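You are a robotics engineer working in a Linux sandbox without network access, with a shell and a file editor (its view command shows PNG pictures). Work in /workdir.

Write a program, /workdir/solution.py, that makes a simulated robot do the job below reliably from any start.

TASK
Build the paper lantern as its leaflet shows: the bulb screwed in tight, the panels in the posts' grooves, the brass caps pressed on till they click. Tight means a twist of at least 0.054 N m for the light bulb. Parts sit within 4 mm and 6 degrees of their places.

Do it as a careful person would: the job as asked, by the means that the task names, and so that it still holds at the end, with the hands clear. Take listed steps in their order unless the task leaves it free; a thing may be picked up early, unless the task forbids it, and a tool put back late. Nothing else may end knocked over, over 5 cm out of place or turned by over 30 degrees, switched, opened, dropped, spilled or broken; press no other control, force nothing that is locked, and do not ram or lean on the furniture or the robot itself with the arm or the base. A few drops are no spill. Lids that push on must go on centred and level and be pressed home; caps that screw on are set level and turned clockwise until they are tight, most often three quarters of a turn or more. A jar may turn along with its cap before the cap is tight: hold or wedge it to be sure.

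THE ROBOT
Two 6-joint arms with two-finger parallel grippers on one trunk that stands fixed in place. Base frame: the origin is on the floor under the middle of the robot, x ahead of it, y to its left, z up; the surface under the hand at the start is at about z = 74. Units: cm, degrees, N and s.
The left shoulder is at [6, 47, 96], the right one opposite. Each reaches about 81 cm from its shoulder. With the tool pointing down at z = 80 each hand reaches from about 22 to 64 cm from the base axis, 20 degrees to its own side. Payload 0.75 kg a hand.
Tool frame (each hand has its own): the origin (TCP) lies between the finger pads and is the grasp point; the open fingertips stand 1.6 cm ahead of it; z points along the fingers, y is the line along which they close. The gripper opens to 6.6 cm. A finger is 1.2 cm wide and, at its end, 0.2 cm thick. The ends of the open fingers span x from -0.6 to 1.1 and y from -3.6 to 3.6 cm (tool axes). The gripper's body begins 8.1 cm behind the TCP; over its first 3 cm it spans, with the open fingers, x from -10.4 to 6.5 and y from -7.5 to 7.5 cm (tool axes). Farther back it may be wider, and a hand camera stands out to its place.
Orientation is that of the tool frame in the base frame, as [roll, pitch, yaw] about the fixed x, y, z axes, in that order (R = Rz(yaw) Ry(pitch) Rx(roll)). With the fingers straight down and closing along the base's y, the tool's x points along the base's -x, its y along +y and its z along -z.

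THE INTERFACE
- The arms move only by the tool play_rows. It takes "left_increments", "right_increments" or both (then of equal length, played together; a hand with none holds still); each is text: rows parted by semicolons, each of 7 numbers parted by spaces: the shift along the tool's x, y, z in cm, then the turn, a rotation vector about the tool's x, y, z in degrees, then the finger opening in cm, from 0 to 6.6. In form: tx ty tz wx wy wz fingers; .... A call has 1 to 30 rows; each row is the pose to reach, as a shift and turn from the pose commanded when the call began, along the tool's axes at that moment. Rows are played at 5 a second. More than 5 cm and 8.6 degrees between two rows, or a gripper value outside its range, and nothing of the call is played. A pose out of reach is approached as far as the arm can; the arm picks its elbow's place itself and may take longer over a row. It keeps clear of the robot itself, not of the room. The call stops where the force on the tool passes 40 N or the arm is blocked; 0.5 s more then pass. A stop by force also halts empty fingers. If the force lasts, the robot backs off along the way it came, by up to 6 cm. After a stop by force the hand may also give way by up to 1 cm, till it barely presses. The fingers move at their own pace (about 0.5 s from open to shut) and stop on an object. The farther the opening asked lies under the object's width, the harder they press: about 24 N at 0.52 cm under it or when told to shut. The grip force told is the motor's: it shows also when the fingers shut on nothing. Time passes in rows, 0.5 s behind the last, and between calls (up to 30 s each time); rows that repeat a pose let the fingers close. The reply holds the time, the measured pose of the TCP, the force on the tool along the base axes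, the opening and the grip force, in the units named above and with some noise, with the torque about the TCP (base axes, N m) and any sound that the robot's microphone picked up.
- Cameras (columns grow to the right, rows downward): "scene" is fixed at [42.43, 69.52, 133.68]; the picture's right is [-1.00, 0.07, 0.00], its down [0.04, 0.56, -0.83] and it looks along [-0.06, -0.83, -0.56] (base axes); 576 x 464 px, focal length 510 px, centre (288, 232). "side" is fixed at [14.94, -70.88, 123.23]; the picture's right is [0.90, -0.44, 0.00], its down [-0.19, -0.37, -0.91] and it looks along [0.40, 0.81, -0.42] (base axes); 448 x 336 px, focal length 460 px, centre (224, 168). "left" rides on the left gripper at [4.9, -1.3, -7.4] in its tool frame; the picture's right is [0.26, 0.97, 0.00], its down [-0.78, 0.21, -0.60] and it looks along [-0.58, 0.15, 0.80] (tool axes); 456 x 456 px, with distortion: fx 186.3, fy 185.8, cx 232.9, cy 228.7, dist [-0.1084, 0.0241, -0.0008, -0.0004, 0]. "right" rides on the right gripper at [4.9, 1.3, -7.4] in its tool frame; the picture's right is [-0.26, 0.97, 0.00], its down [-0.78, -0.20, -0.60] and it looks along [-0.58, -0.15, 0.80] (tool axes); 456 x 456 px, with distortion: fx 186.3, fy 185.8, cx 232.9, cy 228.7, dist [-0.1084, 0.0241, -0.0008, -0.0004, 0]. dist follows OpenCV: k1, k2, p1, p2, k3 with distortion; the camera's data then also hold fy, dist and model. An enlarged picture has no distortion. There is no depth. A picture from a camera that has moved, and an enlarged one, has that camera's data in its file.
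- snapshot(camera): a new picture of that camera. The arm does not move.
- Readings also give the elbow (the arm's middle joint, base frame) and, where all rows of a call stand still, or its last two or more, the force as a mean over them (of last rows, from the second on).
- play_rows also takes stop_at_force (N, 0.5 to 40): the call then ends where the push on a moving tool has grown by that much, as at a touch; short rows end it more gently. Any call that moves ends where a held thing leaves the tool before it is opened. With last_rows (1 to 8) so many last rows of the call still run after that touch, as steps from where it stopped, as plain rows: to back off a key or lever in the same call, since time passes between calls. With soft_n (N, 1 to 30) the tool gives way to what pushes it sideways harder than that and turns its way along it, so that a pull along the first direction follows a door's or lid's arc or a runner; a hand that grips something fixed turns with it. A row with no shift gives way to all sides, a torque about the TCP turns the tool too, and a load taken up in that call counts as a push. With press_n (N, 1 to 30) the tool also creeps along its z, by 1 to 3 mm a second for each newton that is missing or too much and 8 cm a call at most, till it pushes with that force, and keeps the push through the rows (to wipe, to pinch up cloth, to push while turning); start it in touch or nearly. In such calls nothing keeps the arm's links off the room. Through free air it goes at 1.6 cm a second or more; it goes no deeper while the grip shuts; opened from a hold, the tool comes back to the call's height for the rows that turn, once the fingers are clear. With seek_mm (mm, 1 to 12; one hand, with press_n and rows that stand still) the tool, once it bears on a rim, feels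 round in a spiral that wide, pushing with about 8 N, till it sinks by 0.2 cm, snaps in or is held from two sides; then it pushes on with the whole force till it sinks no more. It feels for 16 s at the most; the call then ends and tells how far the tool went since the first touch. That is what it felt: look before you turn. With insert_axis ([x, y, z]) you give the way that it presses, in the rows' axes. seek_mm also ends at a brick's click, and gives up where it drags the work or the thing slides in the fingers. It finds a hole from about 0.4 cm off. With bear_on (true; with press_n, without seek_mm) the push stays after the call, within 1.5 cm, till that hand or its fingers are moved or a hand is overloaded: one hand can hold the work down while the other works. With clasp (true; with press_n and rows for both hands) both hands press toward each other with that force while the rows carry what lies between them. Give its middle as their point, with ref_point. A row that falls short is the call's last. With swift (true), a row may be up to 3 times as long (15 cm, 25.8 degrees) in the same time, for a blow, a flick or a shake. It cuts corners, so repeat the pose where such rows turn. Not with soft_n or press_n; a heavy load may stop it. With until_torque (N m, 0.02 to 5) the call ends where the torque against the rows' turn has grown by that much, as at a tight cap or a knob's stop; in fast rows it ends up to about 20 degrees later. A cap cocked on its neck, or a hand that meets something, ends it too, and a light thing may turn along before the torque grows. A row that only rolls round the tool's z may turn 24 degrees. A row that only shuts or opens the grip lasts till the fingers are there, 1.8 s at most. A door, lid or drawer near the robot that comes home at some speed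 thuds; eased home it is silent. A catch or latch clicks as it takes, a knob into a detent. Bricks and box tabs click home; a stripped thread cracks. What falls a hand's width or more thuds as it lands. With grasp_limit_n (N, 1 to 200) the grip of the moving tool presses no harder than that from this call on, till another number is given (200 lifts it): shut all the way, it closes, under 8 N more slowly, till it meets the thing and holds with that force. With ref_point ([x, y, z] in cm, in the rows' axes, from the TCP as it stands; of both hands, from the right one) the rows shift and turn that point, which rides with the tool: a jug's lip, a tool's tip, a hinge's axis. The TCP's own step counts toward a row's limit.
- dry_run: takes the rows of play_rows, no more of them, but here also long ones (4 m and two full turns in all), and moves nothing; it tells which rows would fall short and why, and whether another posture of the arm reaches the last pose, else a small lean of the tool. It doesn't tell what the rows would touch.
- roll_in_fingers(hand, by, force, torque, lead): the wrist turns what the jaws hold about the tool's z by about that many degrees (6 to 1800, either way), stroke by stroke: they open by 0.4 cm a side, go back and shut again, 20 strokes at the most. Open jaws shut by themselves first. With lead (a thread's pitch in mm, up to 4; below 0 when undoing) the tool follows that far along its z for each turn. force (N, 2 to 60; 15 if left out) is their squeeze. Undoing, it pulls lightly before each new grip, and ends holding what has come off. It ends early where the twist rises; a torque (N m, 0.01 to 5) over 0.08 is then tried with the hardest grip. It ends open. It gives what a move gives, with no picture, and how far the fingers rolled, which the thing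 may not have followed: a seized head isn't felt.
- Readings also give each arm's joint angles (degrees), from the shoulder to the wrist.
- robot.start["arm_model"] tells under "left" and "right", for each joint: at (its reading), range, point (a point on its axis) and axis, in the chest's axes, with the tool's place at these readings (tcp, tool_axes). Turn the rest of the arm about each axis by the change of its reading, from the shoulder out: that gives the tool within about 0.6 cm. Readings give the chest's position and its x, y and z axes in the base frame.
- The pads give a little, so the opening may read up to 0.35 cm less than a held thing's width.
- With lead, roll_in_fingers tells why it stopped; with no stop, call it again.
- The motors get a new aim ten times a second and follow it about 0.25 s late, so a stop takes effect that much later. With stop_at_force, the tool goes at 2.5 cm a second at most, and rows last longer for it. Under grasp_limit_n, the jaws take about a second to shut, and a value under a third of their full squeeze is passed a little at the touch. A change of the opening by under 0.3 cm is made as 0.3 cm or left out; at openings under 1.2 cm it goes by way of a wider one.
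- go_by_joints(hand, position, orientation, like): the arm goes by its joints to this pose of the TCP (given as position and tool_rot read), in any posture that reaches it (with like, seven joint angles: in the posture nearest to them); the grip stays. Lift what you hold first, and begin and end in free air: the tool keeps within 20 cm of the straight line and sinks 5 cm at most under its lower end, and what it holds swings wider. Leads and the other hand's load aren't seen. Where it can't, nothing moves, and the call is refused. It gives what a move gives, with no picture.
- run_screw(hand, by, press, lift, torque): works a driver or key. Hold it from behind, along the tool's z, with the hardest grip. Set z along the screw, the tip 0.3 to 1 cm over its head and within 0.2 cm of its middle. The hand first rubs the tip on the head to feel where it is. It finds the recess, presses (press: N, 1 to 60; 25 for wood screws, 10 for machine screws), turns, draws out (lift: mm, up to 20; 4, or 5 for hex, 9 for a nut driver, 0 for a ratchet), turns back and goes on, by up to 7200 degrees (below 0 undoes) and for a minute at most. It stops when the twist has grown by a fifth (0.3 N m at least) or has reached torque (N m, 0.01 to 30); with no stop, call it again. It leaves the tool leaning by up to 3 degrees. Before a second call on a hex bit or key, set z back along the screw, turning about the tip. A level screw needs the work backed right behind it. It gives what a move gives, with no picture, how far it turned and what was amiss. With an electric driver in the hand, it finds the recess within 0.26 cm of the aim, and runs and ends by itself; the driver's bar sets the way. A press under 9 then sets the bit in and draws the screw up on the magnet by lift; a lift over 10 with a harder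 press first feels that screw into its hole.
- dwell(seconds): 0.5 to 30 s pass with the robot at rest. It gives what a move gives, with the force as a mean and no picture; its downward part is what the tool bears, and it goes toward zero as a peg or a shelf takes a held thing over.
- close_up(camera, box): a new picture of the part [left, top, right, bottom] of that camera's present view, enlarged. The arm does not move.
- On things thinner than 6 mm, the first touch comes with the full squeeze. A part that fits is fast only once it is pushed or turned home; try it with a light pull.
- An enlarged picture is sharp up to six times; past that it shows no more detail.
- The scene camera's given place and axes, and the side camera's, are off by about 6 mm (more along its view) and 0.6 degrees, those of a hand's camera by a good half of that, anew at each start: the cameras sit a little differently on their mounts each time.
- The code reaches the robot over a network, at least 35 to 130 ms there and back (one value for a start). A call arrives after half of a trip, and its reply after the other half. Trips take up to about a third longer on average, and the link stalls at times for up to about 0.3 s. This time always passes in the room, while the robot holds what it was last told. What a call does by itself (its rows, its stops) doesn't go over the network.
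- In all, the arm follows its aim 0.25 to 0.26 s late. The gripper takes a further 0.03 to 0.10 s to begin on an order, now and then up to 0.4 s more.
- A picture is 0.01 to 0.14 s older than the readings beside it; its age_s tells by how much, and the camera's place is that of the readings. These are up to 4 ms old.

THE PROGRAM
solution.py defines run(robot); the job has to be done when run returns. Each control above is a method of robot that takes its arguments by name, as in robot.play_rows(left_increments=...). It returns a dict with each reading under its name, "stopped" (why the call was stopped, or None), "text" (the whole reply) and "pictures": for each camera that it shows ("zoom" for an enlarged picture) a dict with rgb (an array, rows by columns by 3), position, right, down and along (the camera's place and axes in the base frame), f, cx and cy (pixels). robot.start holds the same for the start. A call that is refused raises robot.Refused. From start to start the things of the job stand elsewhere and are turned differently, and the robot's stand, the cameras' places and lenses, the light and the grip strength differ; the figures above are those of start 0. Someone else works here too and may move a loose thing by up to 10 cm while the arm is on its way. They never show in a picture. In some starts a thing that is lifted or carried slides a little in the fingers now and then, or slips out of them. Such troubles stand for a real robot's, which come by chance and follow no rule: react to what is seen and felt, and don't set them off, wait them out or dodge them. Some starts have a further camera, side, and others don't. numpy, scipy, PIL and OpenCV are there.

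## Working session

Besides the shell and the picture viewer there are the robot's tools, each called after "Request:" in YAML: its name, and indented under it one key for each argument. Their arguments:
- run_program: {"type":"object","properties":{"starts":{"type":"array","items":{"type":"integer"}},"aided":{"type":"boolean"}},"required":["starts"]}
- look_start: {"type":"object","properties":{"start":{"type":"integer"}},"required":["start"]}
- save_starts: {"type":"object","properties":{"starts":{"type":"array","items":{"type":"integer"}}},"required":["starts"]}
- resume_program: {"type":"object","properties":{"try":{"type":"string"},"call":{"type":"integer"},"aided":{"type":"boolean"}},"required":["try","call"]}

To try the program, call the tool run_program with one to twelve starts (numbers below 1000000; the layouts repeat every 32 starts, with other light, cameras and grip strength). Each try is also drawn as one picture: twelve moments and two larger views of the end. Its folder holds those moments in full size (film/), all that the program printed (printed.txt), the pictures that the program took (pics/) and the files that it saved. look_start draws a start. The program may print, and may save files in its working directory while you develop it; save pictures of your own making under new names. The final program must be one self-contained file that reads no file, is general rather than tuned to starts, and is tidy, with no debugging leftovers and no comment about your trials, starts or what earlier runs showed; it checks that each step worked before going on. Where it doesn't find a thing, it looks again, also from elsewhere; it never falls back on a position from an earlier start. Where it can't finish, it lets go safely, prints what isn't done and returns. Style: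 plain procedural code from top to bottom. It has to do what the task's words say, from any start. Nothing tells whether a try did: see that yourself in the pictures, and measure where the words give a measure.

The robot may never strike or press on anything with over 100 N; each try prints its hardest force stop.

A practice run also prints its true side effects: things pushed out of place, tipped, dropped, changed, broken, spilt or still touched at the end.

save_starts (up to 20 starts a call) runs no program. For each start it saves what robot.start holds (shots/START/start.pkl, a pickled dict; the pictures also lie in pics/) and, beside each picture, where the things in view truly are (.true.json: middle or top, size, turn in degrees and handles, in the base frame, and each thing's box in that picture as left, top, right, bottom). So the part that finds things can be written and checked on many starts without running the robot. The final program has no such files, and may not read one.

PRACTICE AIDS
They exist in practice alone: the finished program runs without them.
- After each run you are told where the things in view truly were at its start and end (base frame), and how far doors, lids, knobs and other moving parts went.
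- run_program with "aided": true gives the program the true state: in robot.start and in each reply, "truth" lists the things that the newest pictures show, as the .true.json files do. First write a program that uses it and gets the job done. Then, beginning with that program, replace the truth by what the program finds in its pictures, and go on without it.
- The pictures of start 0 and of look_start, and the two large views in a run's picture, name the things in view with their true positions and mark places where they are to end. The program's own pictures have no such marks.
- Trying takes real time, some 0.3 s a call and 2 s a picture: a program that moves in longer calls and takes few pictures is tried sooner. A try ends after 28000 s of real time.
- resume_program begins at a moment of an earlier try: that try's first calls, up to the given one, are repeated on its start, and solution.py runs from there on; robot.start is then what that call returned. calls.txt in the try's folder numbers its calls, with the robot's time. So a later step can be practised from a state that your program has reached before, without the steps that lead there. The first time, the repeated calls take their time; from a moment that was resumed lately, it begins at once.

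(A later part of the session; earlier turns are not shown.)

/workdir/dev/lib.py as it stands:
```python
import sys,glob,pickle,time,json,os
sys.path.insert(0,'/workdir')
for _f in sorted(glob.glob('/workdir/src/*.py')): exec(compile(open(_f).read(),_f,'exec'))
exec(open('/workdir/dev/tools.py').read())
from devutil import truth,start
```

```bash
cd /workdir && cat src/j_steps.py
```

```text
# ---------------------------------------------------------------- the bulb

def depth_at(cell, name, place):
    """How far the origin of a part lies below a place."""
    return -(inverse(place) @ pose_of(cell, name))[2, 3]


def set_bulb(cell, name, _):
    hand, k = fetch(cell, name, seat(cell, GOALS["bulb"][0]))
    goal = GOALS["bulb"][0][k]
    bring_over(cell, hand, seat(cell, goal), 4)
    for attempt in range(5):
        line_up(cell, hand, "base", [(0, 0, 0)], 0.08, afresh=attempt > 0)
        hover(cell, hand, shift(0, 0, 1.4) @ seat(cell, goal), 0.15)
        ease_in(cell, hand, (seat(cell, goal), -2 * Z))
        line_up(cell, hand, "base", [(0, 0, 0)], 0.15)
        offset = (inverse(seat(cell, goal)) @ pose_of(cell, name))[:3, 3]
        if offset[2] < 0.45 and np.hypot(*offset[:2]) < 1.2:
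            let_go(cell, hand, goal, doubt(0.1, 4), "base")
            return
        ease_in(cell, hand, (shift(0, 0, 3) @ seat(cell, goal), 0 * Z))
    raise RuntimeError("the bulb does not go into its socket")


def free_stroke(cell, hand, place):
    """The longest turn of the wrist, upright over a place, that has room: its angle and the tool's first pose."""
    rolls = np.arange(-150, 151, 10) * DEG
    qs = posture(shoulder(cell, hand), place @ tool_turn(0, 0)) + np.zeros((len(rolls), 1))
    qs[:, 5] = rolls
    tools = forward(shoulder(cell, hand), qs)
    free = (joint_room(qs) > 0) & (clearance(cell, hand, shift(0, 0, -1.2) @ tools, 5.4, room(cell, ["bulb"])) > 0.8)
    length, _, first = max((np.argmin(np.r_[free[k:k + 19], False]), -abs(k - 6), k) for k in range(len(rolls)))
    return (length - 1) * 10 * DEG, tools[first]


def roll_wrist(cell, hand, angle, hold=0):
    """Turns the last joint alone. Gives the robot's reply."""
    angles = np.r_[np.linspace(0, angle, int(abs(angle) / (15 * DEG)) + 2)[1:], [angle] * hold]
    return play(cell, hand, cell["arms"][hand]["aim"] + np.outer(angles, np.eye(6)[5]))


def turn_bulb(cell, hand, stroke):
    """One stroke, in short steps where the thread may end. Tells whether the bulb held against the fingers.

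    The hand bears down while it turns; otherwise the thread would lift the base and turn it along.
    """
    arm = cell["arms"][hand]
    arm.update(goal=joints(cell, hand), trim=np.zeros(6))
    push(cell, hand, [(pose_of(cell, hand), -3 * Z)])
    first, width, felt = arm["aim"][5], arm["width"], 0
    step = (cell["poses"]["bulb"][2, 3] - BULB_TIGHT - 0.15) / BULB_LEAD * 2 * np.pi
    while felt < 2 and first + stroke - arm["aim"][5] > 2 * DEG:
        step = min(max(step, 20 * DEG) if not felt else 6 * DEG, first + stroke - arm["aim"][5])
        reply = roll_wrist(cell, hand, step, hold=1)
        slipped = bool(reply["stopped"]) or arm["width"] < width - 0.35
        felt, step = 2 * slipped + (felt + 1) * (reply[hand + "_ft_torque"][2] > 0.11), 0
    eased = arm["aim"] + give(cell, hand, link_poses(shoulder(cell, hand), joints(cell, hand)), 4 * Z)
    play(cell, hand, eased[None])
    set_fingers(cell, hand, 5.4)
    roll_wrist(cell, hand, first - arm["aim"][5])
    return felt >= 2


def screw_bulb(cell):
    """Turns the bulb stroke by stroke, till it is down on its socket and the wrist feels it hold."""
    locate_lost(cell)
    if "bulb" not in cell["fitted"].values():
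        return
    over = shift(*apply(pose_of(cell, "bulb"), (0, 0, 5.6)))
    hand = max(HANDS, key=lambda hand: free_stroke(cell, hand, over)[0] + joint_room(
        posture(shoulder(cell, hand), over @ tool_turn(0, 0)) * (1, 1, 1, 1, 1, 0)))
    stroke, tool = free_stroke(cell, hand, over)
    insist(stroke > 0, "there is no room to turn the bulb")
    reach_for(cell, hand, "bulb", inverse(pose_of(cell, "bulb")) @ tool, 3.6)
    holds, idle = 0, 0
    for _ in range(int(14 * np.pi / stroke)):
        tool[:3, 3] = apply(pose_of(cell, "bulb"), (0, 0, 5.4))
        miss = pose_of(cell, hand)[:3, 3] - tool[:3, 3]
        if np.hypot(*miss[:2]) > 0.2 or abs(miss[2]) > 0.5:
            settle(cell, hand, tool, 0.2, tries=2)
        set_fingers(cell, hand, 0, grasp_limit_n=min(12 + 2 * idle, 16))
        insist(cell["arms"][hand]["width"] > 2.5, "the bulb is not between the fingers")
        holds = (holds + 1) * turn_bulb(cell, hand, stroke)
        loosen(cell, "base", doubt((0.1, 0.1, 0), (0, 0, 3)))
        loosen(cell, "bulb", doubt((0.02, 0.02, 0.2), (1.5, 1.5, 0)))
        seen = sharpen(cell, "bulb", "base", [(0, 0, 7)], 0.06, ["base", "bulb"])
        if seen["base"] == 0 and not find_turned(cell):
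            lose(cell, "base")
        insist(seen["bulb"] and not cell["lost"], "the bulb is not seen on the base")
        above = cell["poses"]["bulb"][2, 3] - BULB_TIGHT
        idle += above < 0.1
        if holds and above < 0.14 * holds:
            go_straight(cell, hand, shift(0, 0, BACK) @ pose_of(cell, hand))
            return
    raise RuntimeError("the bulb does not get tight")


# ---------------------------------------------------------------- the posts

def tipped_post(hole, side, inset, height):
    """A post that leans toward one corner of its hole, its lowest point inset from that corner and at a height."""
    lowest = np.r_[0.8 * side, 0]
    lean = from_twist(np.r_[0, 0, 0, 8 * DEG * unit(np.cross(Z, lowest))])
    return hole @ shift(*(0.8 - inset) * side, height) @ lean @ shift(*-lowest)


def tipping_sides(cell, hand, hole):
    """The two corners of a hole that lie toward the hand, the one that leaves the arm more room first."""
    toward = CORNERS[np.argsort(CORNERS @ (inverse(hole) @ tool_for(cell, hand, hole))[:2, 2])[:2]]
    tools = tool_for(cell, hand, np.array([tipped_post(hole, side, 0.3, 1.6) for side in toward]))
    bend = joint_room(posture(shoulder(cell, hand), tools))
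    free = clearance(cell, hand, tools, 1.6, room(cell)) + np.minimum(10 * bend, 1)
    return toward[np.argsort(-free)[[0, int(free.min() > 0.5)]]]


def set_post(cell, name, corner):
    """Dips a corner of the post's foot into the hole, draws it into the hole's corner and rights the post there."""
    for attempt in range(8):
        hand, _ = fetch(cell, name, seat(cell, GOALS["post"][corner]))
        hole = seat(cell, post_place(corner))
        bring_over(cell, hand, hole, 5)
        side = tipping_sides(cell, hand, hole)[attempt % 2]
        go_straight(cell, hand, tool_for(cell, hand, tipped_post(hole, side, 0.3, 3)), hold=1)
        line_up(cell, hand, "base", [(0, 0, 0)], 0.06, afresh=attempt > 1)
        hole = seat(cell, post_place(corner))
        draw = hole[:3, :2] @ unit(side)
        hover(cell, hand, tipped_post(hole, side, 0.3, 2.5))
        ease_in(cell, hand, (tipped_post(hole, side, 0.25, 1.85), -0.8 * Z),
                (tipped_post(hole, side, 0, 1.6), 0.8 * draw - 1.2 * Z))
        ease_in(cell, hand, (shift(0, 0, 1.5) @ hole, 0.4 * draw - 1.5 * Z))
        if depth_at(cell, name, hole) > -1.65:
            ease_in(cell, hand, (shift(0, 0, 0.8) @ hole, -1.5 * Z))
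        if depth_at(cell, name, hole) > -1.2:
            ease_in(cell, hand, (hole, -3 * Z))
            line_up(cell, hand, "base", [(0, 0, 0)], 0.15)
            if abs(depth_at(cell, name, seat(cell, post_place(corner)))) < 0.4:
                let_go(cell, hand, post_place(corner), doubt((0.03, 0.03, 0.1), (0.7, 0.7, 1)), "base")
                return
        ease_in(cell, hand, (shift(0, 0, 3.5 + depth_at(cell, name, hole)) @ pose_of(cell, name), 0 * Z))
    raise RuntimeError(f"{name} does not go into its hole")


# ---------------------------------------------------------------- the panels
# The grooves are hardly wider than a panel, but a post rocks in its hole and rights itself. So an
# edge of the panel tips a post over a little and slides along it, till the groove falls onto the edge.

PANEL_FEET = [(PANEL_HALF, 0, 0), (-PANEL_HALF, 0, 0)]
SWING = 11 * DEG
TO_AND_FRO = np.array([0, 1, -1, 0])


def rocking_posts(cell, corners):
    """The posts at these corners; they may have rocked since they were last seen."""
    posts = [cell["fitted"]["post", corner % 4] for corner in corners]
    for post in posts:
        loosen(cell, post, doubt((0.02, 0.02, 0), (0.8, 0.8, 1)))
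    return posts


def in_grooves(cell, hand, side):
    """Whether both posts stand as close to the held panel as they can only with its edges in their grooves."""
    posts = rocking_posts(cell, (side, side + 1))
    line_up(cell, hand, "base", PANEL_FEET, 0.06, posts)
    feet = apply(pose_of(cell, cell["arms"][hand]["holds"]), PANEL_FEET)
    return all(np.abs(apply(inverse(pose_of(cell, post)), feet)[:, :2]).max(1).min() < 0.74 for post in posts)


def slide_panel(cell, hand, side, flip, end, ways, pace):
    """Moves the held panel through some places at a side. Gives how far it then trails across its plane."""
    places = [seat(cell, panel_place(side, flip, *way, end)) for way in ways]
    ease_in(cell, hand, *[(place, 0 * Z) for place in places], pace=pace)
    return min(abs((inverse(places[-1]) @ pose_of(cell, cell["arms"][hand]["holds"]))[1, 3]), 0.25)


def latch_panel(cell, hand, side, flip, end, sweep, afresh):
    """Brings one edge into its groove from the side, swings the other in and lets the second post fall onto it."""
    low, slot = GROOVE_TOP - 1.2, (cell, hand, side, flip, end)
    bring_over(cell, hand, seat(cell, panel_place(side, flip, -0.6, 0, OVER_PINS, SWING, end)), 0.7)
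    line_up(cell, hand, "base", PANEL_FEET, 0.08, rocking_posts(cell, (side, side + 1)), afresh)
    hover(cell, hand, seat(cell, panel_place(side, flip, -0.6, 0, GROOVE_TOP + 0.8, SWING, end)))
    slide_panel(*slot, [(-0.6, 0, low, SWING)], 0.8)
    trail = slide_panel(*slot, [(0.1, across, low, SWING) for across in sweep * TO_AND_FRO], 0.25) / 2
    slide_panel(*slot, [(0.6, 0, low, SWING), (0.6, 0, low, 0)], 0.5)
    for height in (low, low - 1):
        trail = slide_panel(*slot, [(0, across, height, 0) for across in (sweep + trail) * TO_AND_FRO], 0.25)
        if in_grooves(cell, hand, side):
            return True
        if pose_of(cell, cell["arms"][hand]["holds"])[2, 2] < np.cos(6 * DEG):
            break
    return False


def height_over_base(cell, name):
    return apply(inverse(pose_of(cell, "base")) @ pose_of(cell, name), PANEL_FEET)[:, 2].min() - BASE_TOP


def lower_panel(cell, hand, goal):
    """Slides the panel down its grooves. Tells whether nothing held it up, or only the base."""
    name = cell["arms"][hand]["holds"]
    for height in (8, 4, 0):
        place = seat(cell, shift(0, 0, max(BASE_TOP + height - goal[2, 3], 0)) @ goal)
        ease_in(cell, hand, (place, -Z * (height == 0)), pace=1.0)
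        if depth_at(cell, name, place) < -0.7:
            ease_in(cell, hand, (shift(0, 0, -depth_at(cell, name, place)) @ place, 0 * Z))
            line_up(cell, hand, "base", PANEL_FEET, 0.1)
            return height_over_base(cell, name) < 0.4
    return True


def set_panel(cell, name, side):
    for attempt in range(6):
        hand, k = fetch(cell, name, seat(cell, GOALS["panel"][side]))
        flip = k % 2
        ends = sorted((1, -1), key=lambda end: -joint_room(posture(shoulder(cell, hand), tool_for(
            cell, hand, seat(cell, panel_place(side, flip, -0.6, 0, OVER_PINS, SWING, end))))))
        end, sweep = ends[attempt // 2 % 2], 0.4 + 0.1 * (attempt % 2)
        latched = latch_panel(cell, hand, side, flip, end, sweep, attempt > 1)
        if latched and lower_panel(cell, hand, GOALS["panel"][side][k]):
            let_go(cell, hand, panel_place(side, flip), doubt((0.1, 0.05, 0.3), (0.7, 0.3, 0.3)), "base")
            return
        rise = OVER_PINS + 0.7 - height_over_base(cell, name)
        ease_in(cell, hand, (shift(0, 0, rise) @ pose_of(cell, name), 0 * Z), pace=1.0)
    raise RuntimeError(f"{name} does not go into its grooves")


# ---------------------------------------------------------------- the top frame

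FRAME_HOLES = np.c_[PITCH * CORNERS, np.zeros(4)]


def over_pins(cell, place, posts):
    """The place, shifted and turned to where the posts' pins really are."""
    tips = apply(inverse(place), [apply(pose_of(cell, post), (0, 0, POST_TIP)) for post in posts])[:, :2]
    holes = PITCH * np.sign(tips)
    twist = (holes[:, 0] * tips[:, 1] - holes[:, 1] * tips[:, 0]).sum() / (holes ** 2).sum()
    return place @ flat_pose(*tips.mean(0), twist, 0)


def set_top_frame(cell, name, _):
    hand, k = fetch(cell, name, seat(cell, GOALS["frame"][0]))
    goal = GOALS["frame"][0][k]
    bring_over(cell, hand, seat(cell, goal))
    for attempt in range(6):
        posts = rocking_posts(cell, range(4))
        line_up(cell, hand, "base", FRAME_HOLES, 0.07, posts, attempt > 1)
        place = over_pins(cell, seat(cell, goal), posts)
        hover(cell, hand, shift(0, 0, 2.7) @ place, 0.12, 4)
        ease_in(cell, hand, (shift(0, 0, 1.2) @ place, 0 * Z), pace=0.4)
        if depth_at(cell, name, place) > -1.7:
            ease_in(cell, hand, (place, -2 * Z), pace=0.5)
            line_up(cell, hand, "base", FRAME_HOLES, 0.15)
            if np.abs(apply(inverse(seat(cell, goal)) @ pose_of(cell, name), FRAME_HOLES)[:, 2]).max() < 0.7:
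                let_go(cell, hand, goal, doubt((0.2, 0.2, 0.1), (0.5, 0.5, 1.5)), "base")
                return
        ease_in(cell, hand, (shift(0, 0, 4) @ place, 0 * Z))
    raise RuntimeError("the frame does not go onto the pins")


# ---------------------------------------------------------------- the caps

def on_frame(cell, goal):
    """A cap's goal, shifted to the hole of the frame where that really is."""
    place = seat(cell, goal)
    holes = apply(pose_of(cell, "frame"), FRAME_HOLES + PLATE * Z)
    place[:3, 3] = holes[np.argmin(np.linalg.norm(holes - place[:3, 3], axis=1))]
    return place


def let_sway(cell):
    loosen(cell, "frame", doubt((0.15, 0.15, 0.01), (0.1, 0.1, 0.7)))


def set_cap(cell, name, corner):
    hand, k = fetch(cell, name, seat(cell, GOALS["cap"][corner]))
    goal = GOALS["cap"][corner][k]
    bring_over(cell, hand, seat(cell, goal), RISE["cap"])
    for attempt in range(6):
        let_sway(cell)
        line_up(cell, hand, "frame", [(0, 0, 0)], 0.06, afresh=attempt > 1)
        hover(cell, hand, shift(0, 0, 1.6) @ on_frame(cell, goal), 0.12, 4)
        ease_in(cell, hand, (shift(0, 0, 0.5) @ on_frame(cell, goal), -1.5 * Z), pace=0.5)
        let_sway(cell)
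        line_up(cell, hand, "frame", [(0, 0, 0)], 0.1)
        offset = pose_of(cell, name)[:3, 3] - on_frame(cell, goal)[:3, 3]
        if offset[2] < 0.6 and np.hypot(*offset[:2]) < 0.5:
            place = inverse(pose_of(cell, "frame")) @ shift(0, 0, 0.2) @ on_frame(cell, goal)
            let_go(cell, hand, place, doubt((0.06, 0.06, 0.15), 2), "frame")
            return
        ease_in(cell, hand, (shift(0, 0, RISE["cap"]) @ on_frame(cell, goal), 0 * Z))
    raise RuntimeError(f"{name} does not go onto its pin")


def pressing_pose(cell, name):
    """The hand, its pose and its opening with which the fingertips straddle a cap's knob.

    The hand leans only toward one of its fingers, so that the knob cannot slide out from between them.
    """
    azimuth, lean, roll = combinations(all_round(24), np.array([-7, 0, 7]) * DEG, np.arange(-45, 46, 7.5) * DEG)
    knob = apply(pose_of(cell, name), KNOB_HEIGHT * Z)
    spread = np.maximum(np.abs(roll), 22 * DEG) + cell["random"].uniform(0, 7 * DEG)
    behind = TIPS[2] + KNOB * np.cos(spread)
    tools = shift(*knob) @ tool_turn(azimuth, lean) @ turn_x(roll) @ shift(-TIPS[0], 0, -behind)
    costs, options = (lean / (5 * DEG)) ** 2 + (roll / (20 * DEG)) ** 2 + cell["random"].uniform(0, 0.5, len(roll)), []
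    for hand in HANDS:
        qs = posture(shoulder(cell, hand), tools)
        scores = reach_ease(cell, hand, tools, 1.5, 25 * DEG) - costs - joint_travel(cell, hand, qs) / 200
        for k in np.flatnonzero(np.isfinite(scores) & (clearance(cell, hand, tools, 1.6, room(cell, [name])) > 0.5)):
            bending = (torques(link_poses(shoulder(cell, hand), qs[k]), knob, 20 * Z) / STIFFNESS)[3:]
            options.append((scores[k] - np.linalg.norm(bending) / (2 * DEG), hand, k))
    insist(options, f"{name} is out of reach")
    _, hand, k = max(options)
    return hand, tools[k], 2 * KNOB * np.sin(spread[k])


def bear_on_cap(cell, name):
    """Presses on a cap with the fingertips, harder step by step and without drifting, till it snaps."""
    hand, tool, opening = pressing_pose(cell, name)
    grip, snaps = inverse(pose_of(cell, name)) @ tool, cell["snaps"]
    let_sway(cell)
    reach_for(cell, hand, name, grip @ shift(0, 0, -1), 0.5)
    set_fingers(cell, hand, opening)
    tool = pose_of(cell, name) @ grip
    push(cell, hand, [(tool, 1.5 * tool[:3, 2])], 0.5)
    rest, against = apply(tool, TIPS), np.zeros(3)
    for force in range(5, 33, 3):
        stopped = push(cell, hand, [(shift(*against) @ tool, -force * Z)], 0.6)["stopped"]
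        drift = apply(pose_of(cell, hand), TIPS) - rest
        if cell["snaps"] > snaps or stopped or drift[2] < -0.9:
            break
        against = np.clip(against - drift * (0.7, 0.7, 0), -1, 1)
    if drift[2] < -0.7:
        restate_aim(cell, hand)
    else:
        push(cell, hand, [(tool, 0 * Z)], 1.0)
    set_fingers(cell, hand, 2.6)
    go_straight(cell, hand, tool @ shift(0, 0, -3))


def cap_gap(cell, name):
    """Looks how high a cap stands over the frame."""
    cell["poses"][name] = shift(0, 0, PLATE + 0.1 - cell["poses"][name][2, 3]) @ cell["poses"][name]
    let_sway(cell)
    loosen(cell, name, doubt((0.02, 0.02, 0.15), 1))
    seen = sharpen(cell, name, "frame", [(0, 0, 0)], 0.025, ["frame", name], nearest_free_hand(cell, name), rounds=3)
    if seen[name] == 0:
        lose(cell, name)
    insist(not cell["lost"], f"{name} is not seen on its pin")
    return cell["poses"][name][2, 3] - PLATE


def press_caps(cell):
    """Presses on the caps till as many have been heard to snap as have been set, and they are seen to be down.

    A knock on the frame may pop off caps that were fast, so where snaps are missing any of them is doubtful.
    """
    locate_lost(cell)
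    caps = [name for (kind, _), name in cell["fitted"].items() if kind == "cap"]
    presses = dict.fromkeys(caps, 0)
    if not caps:
        return
    for attempt in range(4 + 3 * len(caps)):
        heard, name = cell["snaps"] >= len(caps), caps[-1]
        if attempt or heard:
            excess = {cap: cap_gap(cell, cap) - min(0.085 + 0.015 * count, 1 if heard else 0.09 * count - 0.1)
                      for cap, count in presses.items() if count or cap == name or not heard}
            name = max(excess, key=excess.get)
            if excess[name] < 0:
                cell["snaps"] = len(caps)
                return
        bear_on_cap(cell, name)
        presses[name] += 1
    raise RuntimeError("a cap has not clicked")
```

```bash
cd /workdir && cat src/k_site.py src/l_job.py
```

```text
# ---------------------------------------------------------------- a site where the arms can build
# The base seldom lies where all its sides can be reached. It is too heavy for an outstretched arm to
# lift, so it is slid to a better site, once what is in the way has been moved.

HOPELESS = 100.0


def imagine_built(cell, site, kind):
    """The cell as it will be, with the base at a site, when the parts of a kind have their turn."""
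    trial = copy_of(cell)
    trial["poses"]["base"] = site
    for earlier in list(GOALS)[:list(GOALS).index(kind)]:
        for name, goals in zip(parts(cell, earlier), GOALS[earlier]):
            trial["poses"][name], trial["parents"][name] = goals[0], "base"
    return trial


def fitting_ease(cell, kind, sites, most):
    """For each site, how easily the posts or the panels get there, each to the seat that suits it."""
    names = parts(cell, kind)
    table = np.full((len(names), 4, len(sites)), -HOPELESS)
    for hand in HANDS:
        taking = np.array([ease_of_taking(cell, hand, name) for name in names])
        tried = np.where((taking >= np.sort(taking)[:, -60:-59]) | (most > 0), taking, -np.inf).max(0)
        for k, goals in enumerate(GOALS[kind]):
            goals = goals if most else goals[:2]
            costs = np.tile(drop_costs(goals), len(sites))[:, None]
            places = (sites[:, None] @ goals).reshape(-1, 4, 4)
            there = ease(cell, hand, names[0], places, "held", tried - costs, RISE[kind], most)
            there = there.reshape(len(sites), len(goals), -1).max(1) - np.where(np.isfinite(tried), tried, 0)
            table[:, k] = np.maximum(table[:, k], (taking[:, None] + there).max(2))
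    return np.max([table[range(len(names)), order].sum(0) for order in itertools.permutations(range(4), len(names))], 0)


def distances_to(bodies, sites):
    return gaps([(sites, SHAPES["base"]["boxes"])], box_list(bodies))


def body_of(cell, name):
    return [(pose_of(cell, name), shape_of(name)["boxes"])]


def loose_parts(cell):
    return [name for name in parts(cell, *RESTS) if cell["parents"][name] != "base"]


def fixed_bodies(cell):
    return cell["scenery"] + loose_bodies(cell, parts(cell, "base", *RESTS))


def base_path(cell, site):
    """Poses through which the base can slide to a site, clear of the racks and of as many loose parts as may be."""
    start, share = levelled(pose_of(cell, "base"), site[2, 3]), np.linspace(0, 1, 9)
    angle = wrap(heading(site[:3, 0]) - heading(start[:3, 0]), np.pi / 2)
    early, late = np.clip(2 * share, 0, 1), np.clip(2 * share - 1, 0, 1)
    bow, paths, costs = 1 - np.abs(1 - 2 * share), [], []
    for aside in [np.zeros(3), *(3.5 * turn_z(all_round(8))[:, :3, 0])]:
        for moving, turning in ((share, share), (late, early), (early, late))[:3 if abs(angle) > 8 * DEG else 1]:
            shifts = np.outer(moving, (site - start)[:3, 3] * (1, 1, 0)) + np.outer(bow, aside)
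            paths.append(shift(*shifts.T) @ start @ turn_z(turning * angle))
            costs.append(np.linalg.norm(np.diff(shifts, axis=0), axis=1).sum() / 5 + 0.5 * (moving is not share))
    for bodies, cost in [(fixed_bodies(cell), 100)] + [(body_of(cell, name), RELAY_COST) for name in loose_parts(cell)]:
        distances = distances_to(bodies, np.concatenate(paths)).reshape(len(paths), -1)
        needed = np.minimum(distances[:, [0, -1]].min(1) - 0.05, 1.0)
        costs += cost * (distances.min(1) < np.maximum(needed, 0)) - 0.3 * np.minimum(distances, 2).mean(1)
    return paths[np.argmin(costs)] if np.min(costs) < 50 else None


def sliding_grip(cell, path):
    """How many poses of a path the base can be slid through in one grip, and the ease, the hand and that grip.

    With the bulb in, the fingers have to pass under it.
    """
    options = []
    for hand in HANDS:
        before = ease_of_taking(cell, hand, "base")
        if cell["parents"]["bulb"] == "base" and not holder_of(cell, "base"):
            before[GRIPS["base"]["taken"][:, 2, 2] < -np.cos(50 * DEG)] = -np.inf
        scores = np.minimum.accumulate(ease(cell, hand, "base", path, "taken", before, 0.5))
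        options += [(k + 1, row.max(), hand, np.argmax(row))
                    for k, row in enumerate(scores) if k and row.max() > -np.inf]
    return max(options, key=lambda option: option[0] + option[1] / 3, default=(0, -np.inf, None, None))


def best_taking(cell, name):
    return max(ease_of_taking(cell, hand, name).max() for hand in HANDS)


def in_the_way(cell, path, spare=()):
    """The loose parts that lie on the base's path, or that could no longer be taken with the lantern at its end.

    So do the caps within the spare bodies, which are places kept for the frame.
    """
    names = []
    for name in loose_parts(cell):
        distances, later = distances_to(body_of(cell, name), path), imagine_built(cell, path[-1], kind_of(name))
        on_path = distances[-1] < 1.3 or distances.min() < min(0.6, distances[0] - 0.1)
        on_spare = kind_of(name) == "cap" and any(
            gaps([(pose[None], boxes)], box_list(body_of(cell, name)))[0] < 0 for pose, boxes in spare)
        if on_path or on_spare or best_taking(later, name) < min(-6, best_taking(cell, name) - 2):
            names.append(name)
    return names


def best_clearing(cell, name, path, spare=()):
    """The best move that takes a part off the base's path."""
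    kept_free = [(pose, np.array([block(7.5, 7.5, 0, 3)])) for pose in path[::2]]
    kept_free += [(path[-1], np.array([block(9, 9, 0, 20)], float)), *spare]
    goals = path[-1] @ np.concatenate(GOALS[kind_of(name)])
    return best_relay(dict(cell, reserved=kept_free), name, goals, imagine_built(cell, path[-1], kind_of(name)))


def wall_eases(cell, site):
    for kind in ("panel", "post"):
        yield fitting_ease(imagine_built(cell, site, kind), kind, site[None], 1200)[0]


def site_eases(cell, site, stuck):
    """The eases of all that is to be done with the lantern at a site. Those that are soon worked out come first."""
    for name in stuck:
        yield best_taking(imagine_built(cell, site, kind_of(name)), name) / 2
    clear, path = copy_of(cell), base_path(cell, site)
    yield -10 * HOPELESS * (path is None)
    if path is None:
        return
    for name in in_the_way(cell, path):
        yield best_clearing(cell, name, path)[0] if name == "frame" else best_taking(cell, name) - RELAY_COST
        del clear["poses"][name]
    for name in set(parts(clear, *RESTS)) - set(stuck):
        yield best_taking(imagine_built(clear, site, kind_of(name)), name) / 2
    if not np.allclose(site, pose_of(cell, "base")):
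        yield -RELAY_COST - np.linalg.norm((path[-1] - path[0])[:3, 3]) / 8
        yield -HOPELESS * (sliding_grip(clear, path)[0] < 3)
    over = site @ shift(0, 0, BULB_TIGHT + 6.5)
    yield -HOPELESS * (max(free_stroke(imagine_built(clear, site, "bulb"), hand, over)[0] for hand in HANDS) < 50 * DEG)
    yield from wall_eases(clear, site)


def likely_sites(cell):
    """The sites at which the base has room, with a rough ease for each."""
    sites = (shift(*table_spots(cell, 1.5).T)[:, None] @ turn_z(all_round(6, np.pi / 2))).reshape(-1, 4, 4)
    nearest = apply(inverse(pose_of(cell, "racks")) @ sites, np.c_[7 * CORNERS, np.zeros(4)])[..., 0].min(1)
    roomy = (nearest > TABLE_EDGE) & (distances_to(fixed_bodies(cell), sites) > 0.9)
    sites = np.r_[[pose_of(cell, "base")], sites[roomy]]
    upright = (sites @ shift(0, 0, BULB_TIGHT + 5.5))[:, None] @ tool_turn(all_round(3), 0)
    scores = np.max([reach_ease(cell, hand, upright, 1, 35 * DEG).max(1) for hand in HANDS], 0)
    sites, scores = sites[np.isfinite(scores)], scores[np.isfinite(scores)]
    for name in parts(cell, *RESTS):
        cost = 20 if name == "frame" else RELAY_COST if best_taking(cell, name) > -np.inf else HOPELESS
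        scores -= cost * np.clip((3 - distances_to(body_of(cell, name), sites)) / 2, 0, 1)
    unbuilt = imagine_built(cell, shift(0, 0, -50), "panel")
    scores += np.concatenate([fitting_ease(unbuilt, "panel", sites[k:k + 200], 0) for k in range(0, len(sites), 200)])
    return sites, scores + RELAY_COST * np.isclose(sites, pose_of(cell, "base")).all((1, 2))


def choose_site(cell):
    """Tries the likely sites, those unlike the ones tried before first, till no better one is to be expected."""
    sites, scores = likely_sites(cell)
    stuck = [name for name in parts(cell, *RESTS) if best_taking(cell, name) < -LAST_RESORT]
    best, best_ease, likeness = pose_of(cell, "base"), -10 * HOPELESS, np.zeros(len(sites))
    for count in range(min(len(sites), 300)):
        k = np.argmax(scores - likeness)
        if scores.max() - 7 < best_ease or count > max(14, -best_ease):
            break
        total = 0
        for term in site_eases(cell, sites[k], stuck):
            total += max(term, -10 * HOPELESS if term > -np.inf else -HOPELESS)
            if total < best_ease:
                break
        if total > best_ease:
            best, best_ease = sites[k], total
        turns = np.abs(wrap(heading(sites[:, :3, 0]) - heading(sites[k, :3, 0]), np.pi / 2))
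        apart = np.linalg.norm(sites[:, :2, 3] - sites[k, :2, 3], axis=1)
        likeness = np.maximum(likeness, 6 * (apart + 10 * turns < 4))
        scores[k] = -np.inf
    return best


def clear_path(cell, path, spare=()):
    for _ in range(16):
        locate_lost(cell)
        names = [name for name in parts(cell, *GOALS) if holder_of(cell, name)] or in_the_way(cell, path, spare)
        if not names:
            return
        (score, hand, grip, place), name = max(((best_clearing(cell, name, path, spare), name) for name in names),
                                               key=lambda move: move[0][0])
        if holder_of(cell, name):
            insist(score > -np.inf, f"there is no place for {name}")
            put_down(cell, hand, place)
        elif score > -np.inf:
            pick_up(cell, hand, name, grip)
        else:
            return


def path_length(path):
    """How far a corner of the base is from where the path would bring it."""
    return np.linalg.norm(apply(path[-1], FRAME_HOLES) - apply(path[0], FRAME_HOLES), axis=1).max()


def watch_base(cell, against):
    loosen(cell, "base", doubt((0.15, 0.15, 0.1), (1, 1, 7)))
    return sharpen(cell, "base", against, FRAME_HOLES, 0.1, ["base"], rounds=2)["base"] or find_turned(cell)


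def slide_base(cell, path):
    """Takes the base by its socket and draws it along a path. The hand bears its weight, or it would not turn."""
    count, _, hand, grip = sliding_grip(cell, path)
    take_hold(cell, hand, "base", grip)
    make_room(cell, hand, posture(shoulder(cell, hand), tool_for(cell, hand, path[:count])))
    ease_in(cell, hand, (path[0], 0 * Z))
    site, pull = path[-1], np.zeros(3)
    for _ in range(7):
        path = base_path(cell, site) if watch_base(cell, hand) else None
        count = 0 if path is None or path_length(path) < 0.5 else sliding_grip(cell, path)[0]
        if count < 2:
            break
        if path_length(path) > 7:
            count = min(count, max(5, sum(path_length([path[0], place]) < 5 for place in path)))
        path = path[1:count]
        if ease_in(cell, hand, *[(shift(*pull) @ place, 0 * Z) for place in path])["stopped"]:
            break
        pull = np.clip(pull / 2 + (path[-1] - pose_of(cell, "base"))[:3, 3] * (0.7, 0.7, 0), -1.5, 1.5)
    place = levelled(pose_of(cell, "base"), site[2, 3])
    ease_in(cell, hand, (place, -WEIGHT["base"] * Z))
    let_go(cell, hand, place, resting_doubt("base", place, 0.4, 4))
    if not (sharpen(cell, "base", None, FRAME_HOLES, 0.05, ["base"], rounds=3)["base"] or find_turned(cell)):
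        lose(cell, "base")


def set_base(cell, site):
    """Brings the base to the site, or as near to it as a few grips do, and makes room round it."""
    for _ in range(4):
        locate_lost(cell)
        path = base_path(cell, site)
        if path is None or path_length(path) < 0.9:
            break
        clear_path(cell, path)
        if np.allclose(path[0], pose_of(cell, "base"), atol=0.3) and sliding_grip(cell, path)[0] > 1:
            slide_base(cell, path)
    locate_lost(cell)
    clear_path(cell, levelled(pose_of(cell, "base"), site[2, 3])[None])


def keep_site(cell, site):
    """Brings the base back to its site if it has shifted to a much worse one."""
    here = levelled(pose_of(cell, "base"), site[2, 3])
    set_base(cell, site if sum(wall_eases(cell, here)) < sum(wall_eases(cell, site)) - 2 * RELAY_COST else here)


def make_way(cell):
    """Where the frame has to change hands and caps lie on the only places for that, moves these away."""
    check_places(cell, on_table(cell))
    goals, bare, spare = seat(cell, GOALS["frame"][0]), copy_of(cell), []
    for cap in parts(cell, "cap"):
        del bare["poses"][cap]
    if max(best_move(cell, "frame", goals)[0], best_relay(cell, "frame", goals, cell)[0]) < -LAST_RESORT:
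        place = best_relay(bare, "frame", goals, bare)[3]
        spare = [] if place is None else [(place, np.array([block(8.5, 8.5, 0, 3)]))]
    if spare or len(free_hands(cell)) < 2:
        clear_path(cell, pose_of(cell, "base")[None], spare)


# ---------------------------------------------------------------- the job

SETTERS = {"bulb": set_bulb, "post": set_post, "panel": set_panel, "frame": set_top_frame, "cap": set_cap}
FASTENERS = {"bulb": screw_bulb, "cap": press_caps}


def park(cell):
    for hand in HANDS:
        travel(cell, hand, PARKED[hand], opening=None if cell["arms"][hand]["holds"] else 6.6)


def find(cell, names):
    missing = find_parts(cell, [name for name in names if name not in cell["poses"]])
    insist(not missing, " and ".join(missing) + " not found")


def survey(cell):
    """Finds the kit, and learns from the base where the hands and the cameras really are."""
    persist(cell, find, ["base"])
    for camera in fixed_cameras(cell):
        look(cell, camera, ["base"], round_about(corners_of(cell, "base"), 3))
    persist(cell, find, ["racks"])
    fill_racks(cell)
    for hand in HANDS:
        persist(cell, calibrate, hand)
        travel(cell, hand, PARKED[hand])
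    persist(cell, locate_racks)
    persist(cell, read_grooves)
    park(cell)
    persist(cell, check_places, ["base"])
    check_cameras(cell)
    persist(cell, find, KIT)


def relay_guess(cell, names, goals):
    """For each part and seat, a guess at the ease by way of the table. It is harder where the hand has to change."""
    loose, kind = as_if_loose(cell, names[0]), kind_of(names[0])
    taking = np.array([[ease_of_taking(cell, hand, name).max() for hand in HANDS] for name in names])
    setting = np.array([[ease(loose, hand, names[0], places, "held", -GRIPS[kind]["cost"], RISE[kind]).max()
                         for hand in HANDS] for places in goals])
    return (taking[:, None, :, None] + setting[:, None] - RELAY_COST * (5 - 3 * np.eye(2))).max((2, 3))


def easiest_order(cell, kind, names, seats):
    """The ease of fitting all these parts, and the part and the seat to begin with.

    Posts and panels that are fitted stand in the way of the next ones, so their order is thought through.
    Where it makes no odds, the posts that are far from the arms come first.
    """
    goals = [seat(cell, GOALS[kind][k]) for k in seats]
    moves = [[best_move(cell, name, places, drop_costs(places), RISE[kind]) for places in goals] for name in names]
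    eases = np.array([[max(move[0], -HOPELESS) for move in row] for row in moves])
    if kind in RESTS and len(seats) > 1:
        eases = np.maximum(eases, relay_guess(cell, names, goals))
    hopes = {}
    for order in itertools.permutations(range(len(seats))):
        for pair in enumerate(order):
            hopes[pair] = max(hopes.get(pair, -np.inf), eases[range(len(names)), order].sum())
    best = (-np.inf,)
    for n, k in sorted(hopes, key=lambda pair: -10 * hopes[pair] - eases[pair] / 3 - (kind == "post") * np.linalg.norm(
            goals[pair[1]][0, :2, 3] - SHOULDER[moves[pair[0]][pair[1]][1]][:2, 3])):
        if kind in RESTS or len(seats) == 1:
            return hopes[n, k], names[n], seats[k]
        if hopes[n, k] > best[0] + 2:
            later = copy_of(cell)
            later["poses"][names[n]], later["parents"][names[n]] = GOALS[kind][seats[k]][0], "base"
            rest = easiest_order(later, kind, names[:n] + names[n + 1:], seats[:k] + seats[k + 1:])[0]
            best = max(best, (eases[n, k] + rest, names[n], seats[k]))
    return best


def open_seats(cell, kind):
    return [k for k in range(len(GOALS[kind])) if (kind, k) not in cell["fitted"]]


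def next_pair(cell, kind):
    """Which part to fit next, and at which seat. A part that has left its place keeps its seat."""
    names = [name for name in KIT if kind_of(name) == kind and name not in cell["fitted"].values()]
    for name in names:
        if cell["parents"][name] not in (None, "racks"):
            return name, cell["bound for"]
    _, name, cell["bound for"] = easiest_order(cell, kind, names, open_seats(cell, kind))
    return name, cell["bound for"]


def is_seated(cell, name, k):
    """Looks whether a part that has been let go of is at its seat. If it seems not to be, a hand looks again."""
    kind, parent, left_at = kind_of(name), cell["parents"][name], cell["poses"][name]
    for helper, tolerance in ((None, 0.1), (nearest_free_hand(cell, name), 0.04)):
        if helper:
            set_frame(cell, name, left_at, doubt(0.25, 2), parent)
        seen = sharpen(cell, name, parent, shape_of(name)["boxes"][0], tolerance, [parent, name], helper)[name]
        place = on_frame(cell, GOALS[kind][k][0]) if kind == "cap" else seat(cell, GOALS[kind][k][0])
        offset = inverse(place) @ pose_of(cell, name)
        aside, above = np.hypot(*offset[:2, 3]), abs(offset[2, 3])
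        if seen and aside < (0.6 if kind in LYING else 0.4) and above < (0.6 if helper or kind in LYING else 0.3) and (
                offset[2, 2] > np.cos(10 * DEG)):
            return True
    if not seen:
        lose(cell, name)
    return False


def fit_next(cell, kind):
    locate_lost(cell)
    if kind == "frame" and not holder_of(cell, kind):
        make_way(cell)
    name, k = next_pair(cell, kind)
    SETTERS[kind](cell, name, k)
    insist(is_seated(cell, name, k), f"{name} is not at its seat")
    cell["fitted"][kind, k] = name


def back_off(cell):
    """Opens empty hands and takes the hands out of close quarters."""
    for hand in HANDS:
        arm, tool = cell["arms"][hand], pose_of(cell, hand)
        if gaps(arm_at(cell, hand, joints(cell, hand)[None]), room(cell))[0] < 1:
            if not arm["holds"]:
                set_fingers(cell, hand, min(6.6, max(arm["opening"], arm["width"] + 1.2)))
            go_straight(cell, hand, shift(0, 0, 2) @ tool if arm["holds"] else tool @ shift(0, 0, -3))


def put_back(cell, kinds):
    """Puts a part of these kinds that a hand holds back where it came from."""
    for hand in HANDS:
        name = cell["arms"][hand]["holds"]
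        if name and kind_of(name) in kinds:
            pose, parent = cell["rested"][name]
            put_down(cell, hand, pose_of(cell, parent) @ pose)


def persist(cell, step, *arguments):
    """Does a step, and begins it again where it meets trouble. Gives what the step gives."""
    for attempt in range(7):
        try:
            set_scenery(cell)
            if attempt:
                back_off(cell)
            if attempt in (2, 4):
                put_back(cell, RESTS)
            if attempt in (3, 5):
                check_places(cell, on_table(cell))
            return step(cell, *arguments)
        except (RuntimeError, cell["robot"].Refused) as trouble:
            print(f"Trouble: {trouble}.")
    raise RuntimeError("a step has failed again and again")


def fit_all(cell, kind):
    """Fits the parts of a kind, and makes the bulb and the caps fast. One that comes off is fitted again."""
    cell["snaps"] = 0
    for _ in range(len(GOALS[kind]) + 3):
        persist(cell, fit_next, kind)
        if kind in FASTENERS:
            persist(cell, FASTENERS[kind])
        if kind == "cap" and not open_seats(cell, kind):
            park(cell)
            if cell["snaps"] < len(GOALS[kind]):
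                persist(cell, press_caps)
        if not open_seats(cell, kind):
            return
    raise RuntimeError(f"a {kind} keeps coming off")


def build(cell, done):
    for hand in HANDS:
        restate_aim(cell, hand)
    set_scenery(cell)
    park(cell)
    survey(cell)
    site = choose_site(cell)
    persist(cell, set_base, site)
    for kind in GOALS:
        fit_all(cell, kind)
        done.append(kind)
        if kind == "bulb":
            persist(cell, keep_site, site)


def run(robot):
    cell, done = start_cell(robot), []
    for stage, arguments in ((build, [done]), (put_back, [SHAPES]), (back_off, []), (park, [])):
        try:
            stage(cell, *arguments)
        except (RuntimeError, robot.Refused) as trouble:
            print(f"Stopped: {trouble}.")
    left = [kind for kind in GOALS if kind not in done]
    print("Not done: " + ", ".join(left) + "." if left else "The lantern is built.")
```

Request:
save_starts:
  starts: [16,17,18,19,20,21,22,23,24,25,26,27]

```text
shots/16: start.pkl, pics/000_scene.true.json, pics/000_right.true.json, pics/000_left.true.json, pics/000_side.true.json
shots/17: start.pkl, pics/000_scene.true.json, pics/000_right.true.json, pics/000_left.true.json, pics/000_side.true.json
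shots/18: start.pkl, pics/000_scene.true.json, pics/000_right.true.json, pics/000_left.true.json, pics/000_side.true.json
shots/19: start.pkl, pics/000_scene.true.json, pics/000_right.true.json, pics/000_left.true.json, pics/000_side.true.json
shots/20: start.pkl, pics/000_scene.true.json, pics/000_right.true.json, pics/000_left.true.json, pics/000_side.true.json
shots/21: start.pkl, pics/000_scene.true.json, pics/000_right.true.json, pics/000_left.true.json, pics/000_side.true.json
shots/22: start.pkl, pics/000_scene.true.json, pics/000_right.true.json, pics/000_left.true.json, pics/000_side.true.json
shots/23: start.pkl, pics/000_scene.true.json, pics/000_right.true.json, pics/000_left.true.json, pics/000_side.true.json
shots/24: start.pkl, pics/000_scene.true.json, pics/000_right.true.json, pics/000_left.true.json, pics/000_side.true.json
shots/25: start.pkl, pics/000_scene.true.json, pics/000_right.true.json, pics/000_left.true.json, pics/000_side.true.json
shots/26: start.pkl, pics/000_scene.true.json, pics/000_right.true.json, pics/000_left.true.json, pics/000_side.true.json
shots/27: start.pkl, pics/000_scene.true.json, pics/000_right.true.json, pics/000_left.true.json, pics/000_side.true.json
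```

```bash
cd /workdir && cat dev/mock.py && cat dev/s_full.py && cat lg
```

```text
# kinematic mock: ideal joints and perception; tests the planning of the whole job
exec(open('/workdir/dev/lib.py').read())
V=os.environ.get('V')
def lean_of(T): return round(np.arccos(min(1,-T[2,2]))/DEG*(1 if T[2,0]<=0 else -1)),round(heading(T[:3,2])/DEG)
LOG=[];ST={}
def restate_aim(cell,hand): cell['arms'][hand].update(trim=np.zeros(6),way=np.zeros(6),goal=joints(cell,hand),aim=joints(cell,hand))
def follow(cell,hand,way,pace=3,hold=0,opening=None,**k):
    arm=cell['arms'][hand];way=finely(way,.7)
    if opening is not None: arm['width']=arm['opening']=opening
    lim=np.minimum(way-(JOINT_RANGE[0]-DEG*np.array([10,10,8,10,8,8])),JOINT_RANGE[1]+DEG*np.array([10,3,5,10,5,8])-way)
    if lim.min()<0: LOG.append('LIMIT j%d %.0f'%(np.argmin(lim.min(0))+1,lim.min()/DEG))
    b=arm_bodies(hand,link_poses(shoulder(cell,hand),way),arm['width'])
    g=gaps(b[:-2],room(cell,more=arm_at(cell,OTHER[hand],joints(cell,OTHER[hand])))).min()
    if g<.3: LOG.append('CLOSE %.1f in %s'%(g,sys._getframe(3).f_code.co_name))
    ST['len']=ST.get('len',0)+np.linalg.norm(np.diff(way,axis=0)*JOINT_REACH,axis=1).sum()
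    arm['read']=way[-1];arm['goal']=arm['aim']=way[-1];return {'stopped':None}
def give(*a): return np.zeros(6)
def play(cell,hand,aims,opening=None,**k):
    arm=cell['arms'][hand]
    if opening is not None: arm['opening']=opening;arm['width']=opening or (3.3 if sys._getframe(2).f_code.co_name=='screw_bulb' else arm['width']-1.3 if arm['width']>2 else .4)
    return {hand+'_ft_torque':[0,0,.2],'stopped':None}
def sharpen(cell,name,against,points,tol,names,*a,**k): return dict.fromkeys(names,.8)
def point_doubt(*a): return 0
def check_places(*a): pass
def survey(cell): put_truth(cell,ST['truth'])
_pu=take_hold
def take_hold(cell,hand,name,g):
    LOG.append('%s:%s%s%s'%(hand[0].upper(),name,lean_of(pose_of(cell,name)@GRIPS[kind_of(name)]['taken'][g]),'*'*int(ease_of_taking(cell,hand,name)[g]<-15)));_pu(cell,hand,name,g)
_lg=let_go
def let_go(cell,hand,pose,c,parent=None):
    LOG[-1]+='>%s%s'%('' if parent else '[%.0f,%.0f]'%tuple(pose[:2,3]),lean_of(pose_of(cell,hand)));_lg(cell,hand,pose,c,parent)
_push=push
def push(cell,hand,s,*a,**k):
    cell['snaps']+=s[-1][1][2]<-7;return _push(cell,hand,s,*a,**k)
def cap_gap(*a): return 0
def turn_bulb(cell,hand,stroke):
    cell['poses']['bulb']=shift(0,0,BULB_TIGHT);cell['arms'][hand]['width']=5.4
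    if os.environ.get('TURN'):
        T=cell['poses']['base'];cell['poses']['base']=shift(-.5,-1.5,0)@T@turn_z(-25*DEG)
    return True
_is=is_seated
def is_seated(cell,name,k): return True
_cs=choose_site
def choose_site(cell):
    t=time.time();s=_cs(cell);LOG.append('SITE (%.1f,%.1f|%.0f) %.1f t%.0f'%(*s[:2,3],heading(s[:3,0])/DEG,sum(site_eases(cell,s,[])),time.time()-t));return s
_fs=screw_bulb
def screw_bulb(cell):
    over=shift(*apply(pose_of(cell,'bulb'),(0,0,5.7)));LOG.append('stroke %d'%(max(free_stroke(cell,h,over)[0] for h in HANDS)/DEG));_fs(cell)
_print=print
def print(*a): LOG.append('!! '+' '.join(map(str,a)))
if __name__=='__main__':
  for s in map(int,sys.argv[1:]):
    LOG.clear();ST.clear();ST['truth']=truth(s);t=time.time()
    try: run(Fake(start(s)))
    except Exception:
        import traceback;LOG.append('CRASH '+' / '.join(traceback.format_exc().splitlines()[-4:])[-300:])
    _print(s,'t%.0f len%.0f'%(time.time()-t,ST['len']),' '.join(l.replace(', ',',') for l in LOG if V or l[1]!=':' or '[' in l),flush=True)
_survey=survey
def survey(cell):
    try: _survey(cell)
    finally:
        if 'base' in cell['poses'] and 'racks' in cell['poses']: compare(cell)
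    checkpoint(cell,'surveyed')
import inspect
def caller(n=2): return sys._getframe(n).f_code.co_name
_push=push
def push(c,h,s,*a,**k):
    r=_push(c,h,s,*a,**k)
    if caller()=='bear_on_cap': say('  press tips mm',((apply(pose_of(c,h),TIPS)-apply(s[-1][0],TIPS))*10).round(1),apply(pose_of(c,h),TIPS),'F',s[-1][1],'read',c['arms'][h]['force'],'w',c['arms'][h]['width'],r[h+'_grasp_force'])
    return r
traced('roll_wrist',None,lambda r,c,h,a,**k:('%.0f'%(a/DEG),'tq',r[h+'_ft_torque'][2],'w',r[h+'_width'],'g',r[h+'_grasp_force'],'Fz',r[h+'_force'][2],'z',r[h+'_position'][2]))
traced('turn_bulb',lambda c,h,s:('bulb z %.2f'%c['poses']['bulb'][2,3],'base',brief(pose_of(c,'base'))),lambda r,*a:(r,))
traced('watch_base',None,lambda r,c,h:(r and round(r,2),brief(pose_of(c,'base'))))
traced('find_turned',None,lambda r,c:(r,))
traced('is_at',None,lambda r,c,*a,**k:(a[0],r))
traced('pressing_pose',None,lambda r,c,n:(r[0],'opening',r[2],'x',r[1][:3,0],'y',r[1][:3,1],'z',r[1][:3,2]))
traced('cap_gap',None,lambda r,c,n:(n,'gap mm %.2f'%(10*r),'sd %.3f'%point_doubt(c,'frame',n,[(0,0,0)]),'snaps',c['snaps']))
traced('keep_site',lambda c,s:('site',brief(s),'base',brief(pose_of(c,'base'))))
traced('regrip',lambda c,h,g,p:(h,brief(p),lean_of(p@inverse(c['poses'][held(c,h)])),'->',lean_of(p@GRIPS[kind_of(held(c,h))]['taken'][g])))
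run=guarded(run)
#!/bin/bash
# lg RUN [see] : the log of a run, without the ordinary sightings
for f in /workdir/runs/$1*/log.txt; do echo "== $f"; if [ -n "$2" ]; then cat $f; else awk '!/   see /||/REJECTED|WIDER/' $f; fi | sed 's/np.float64//g' | cut -c1-230; done
```

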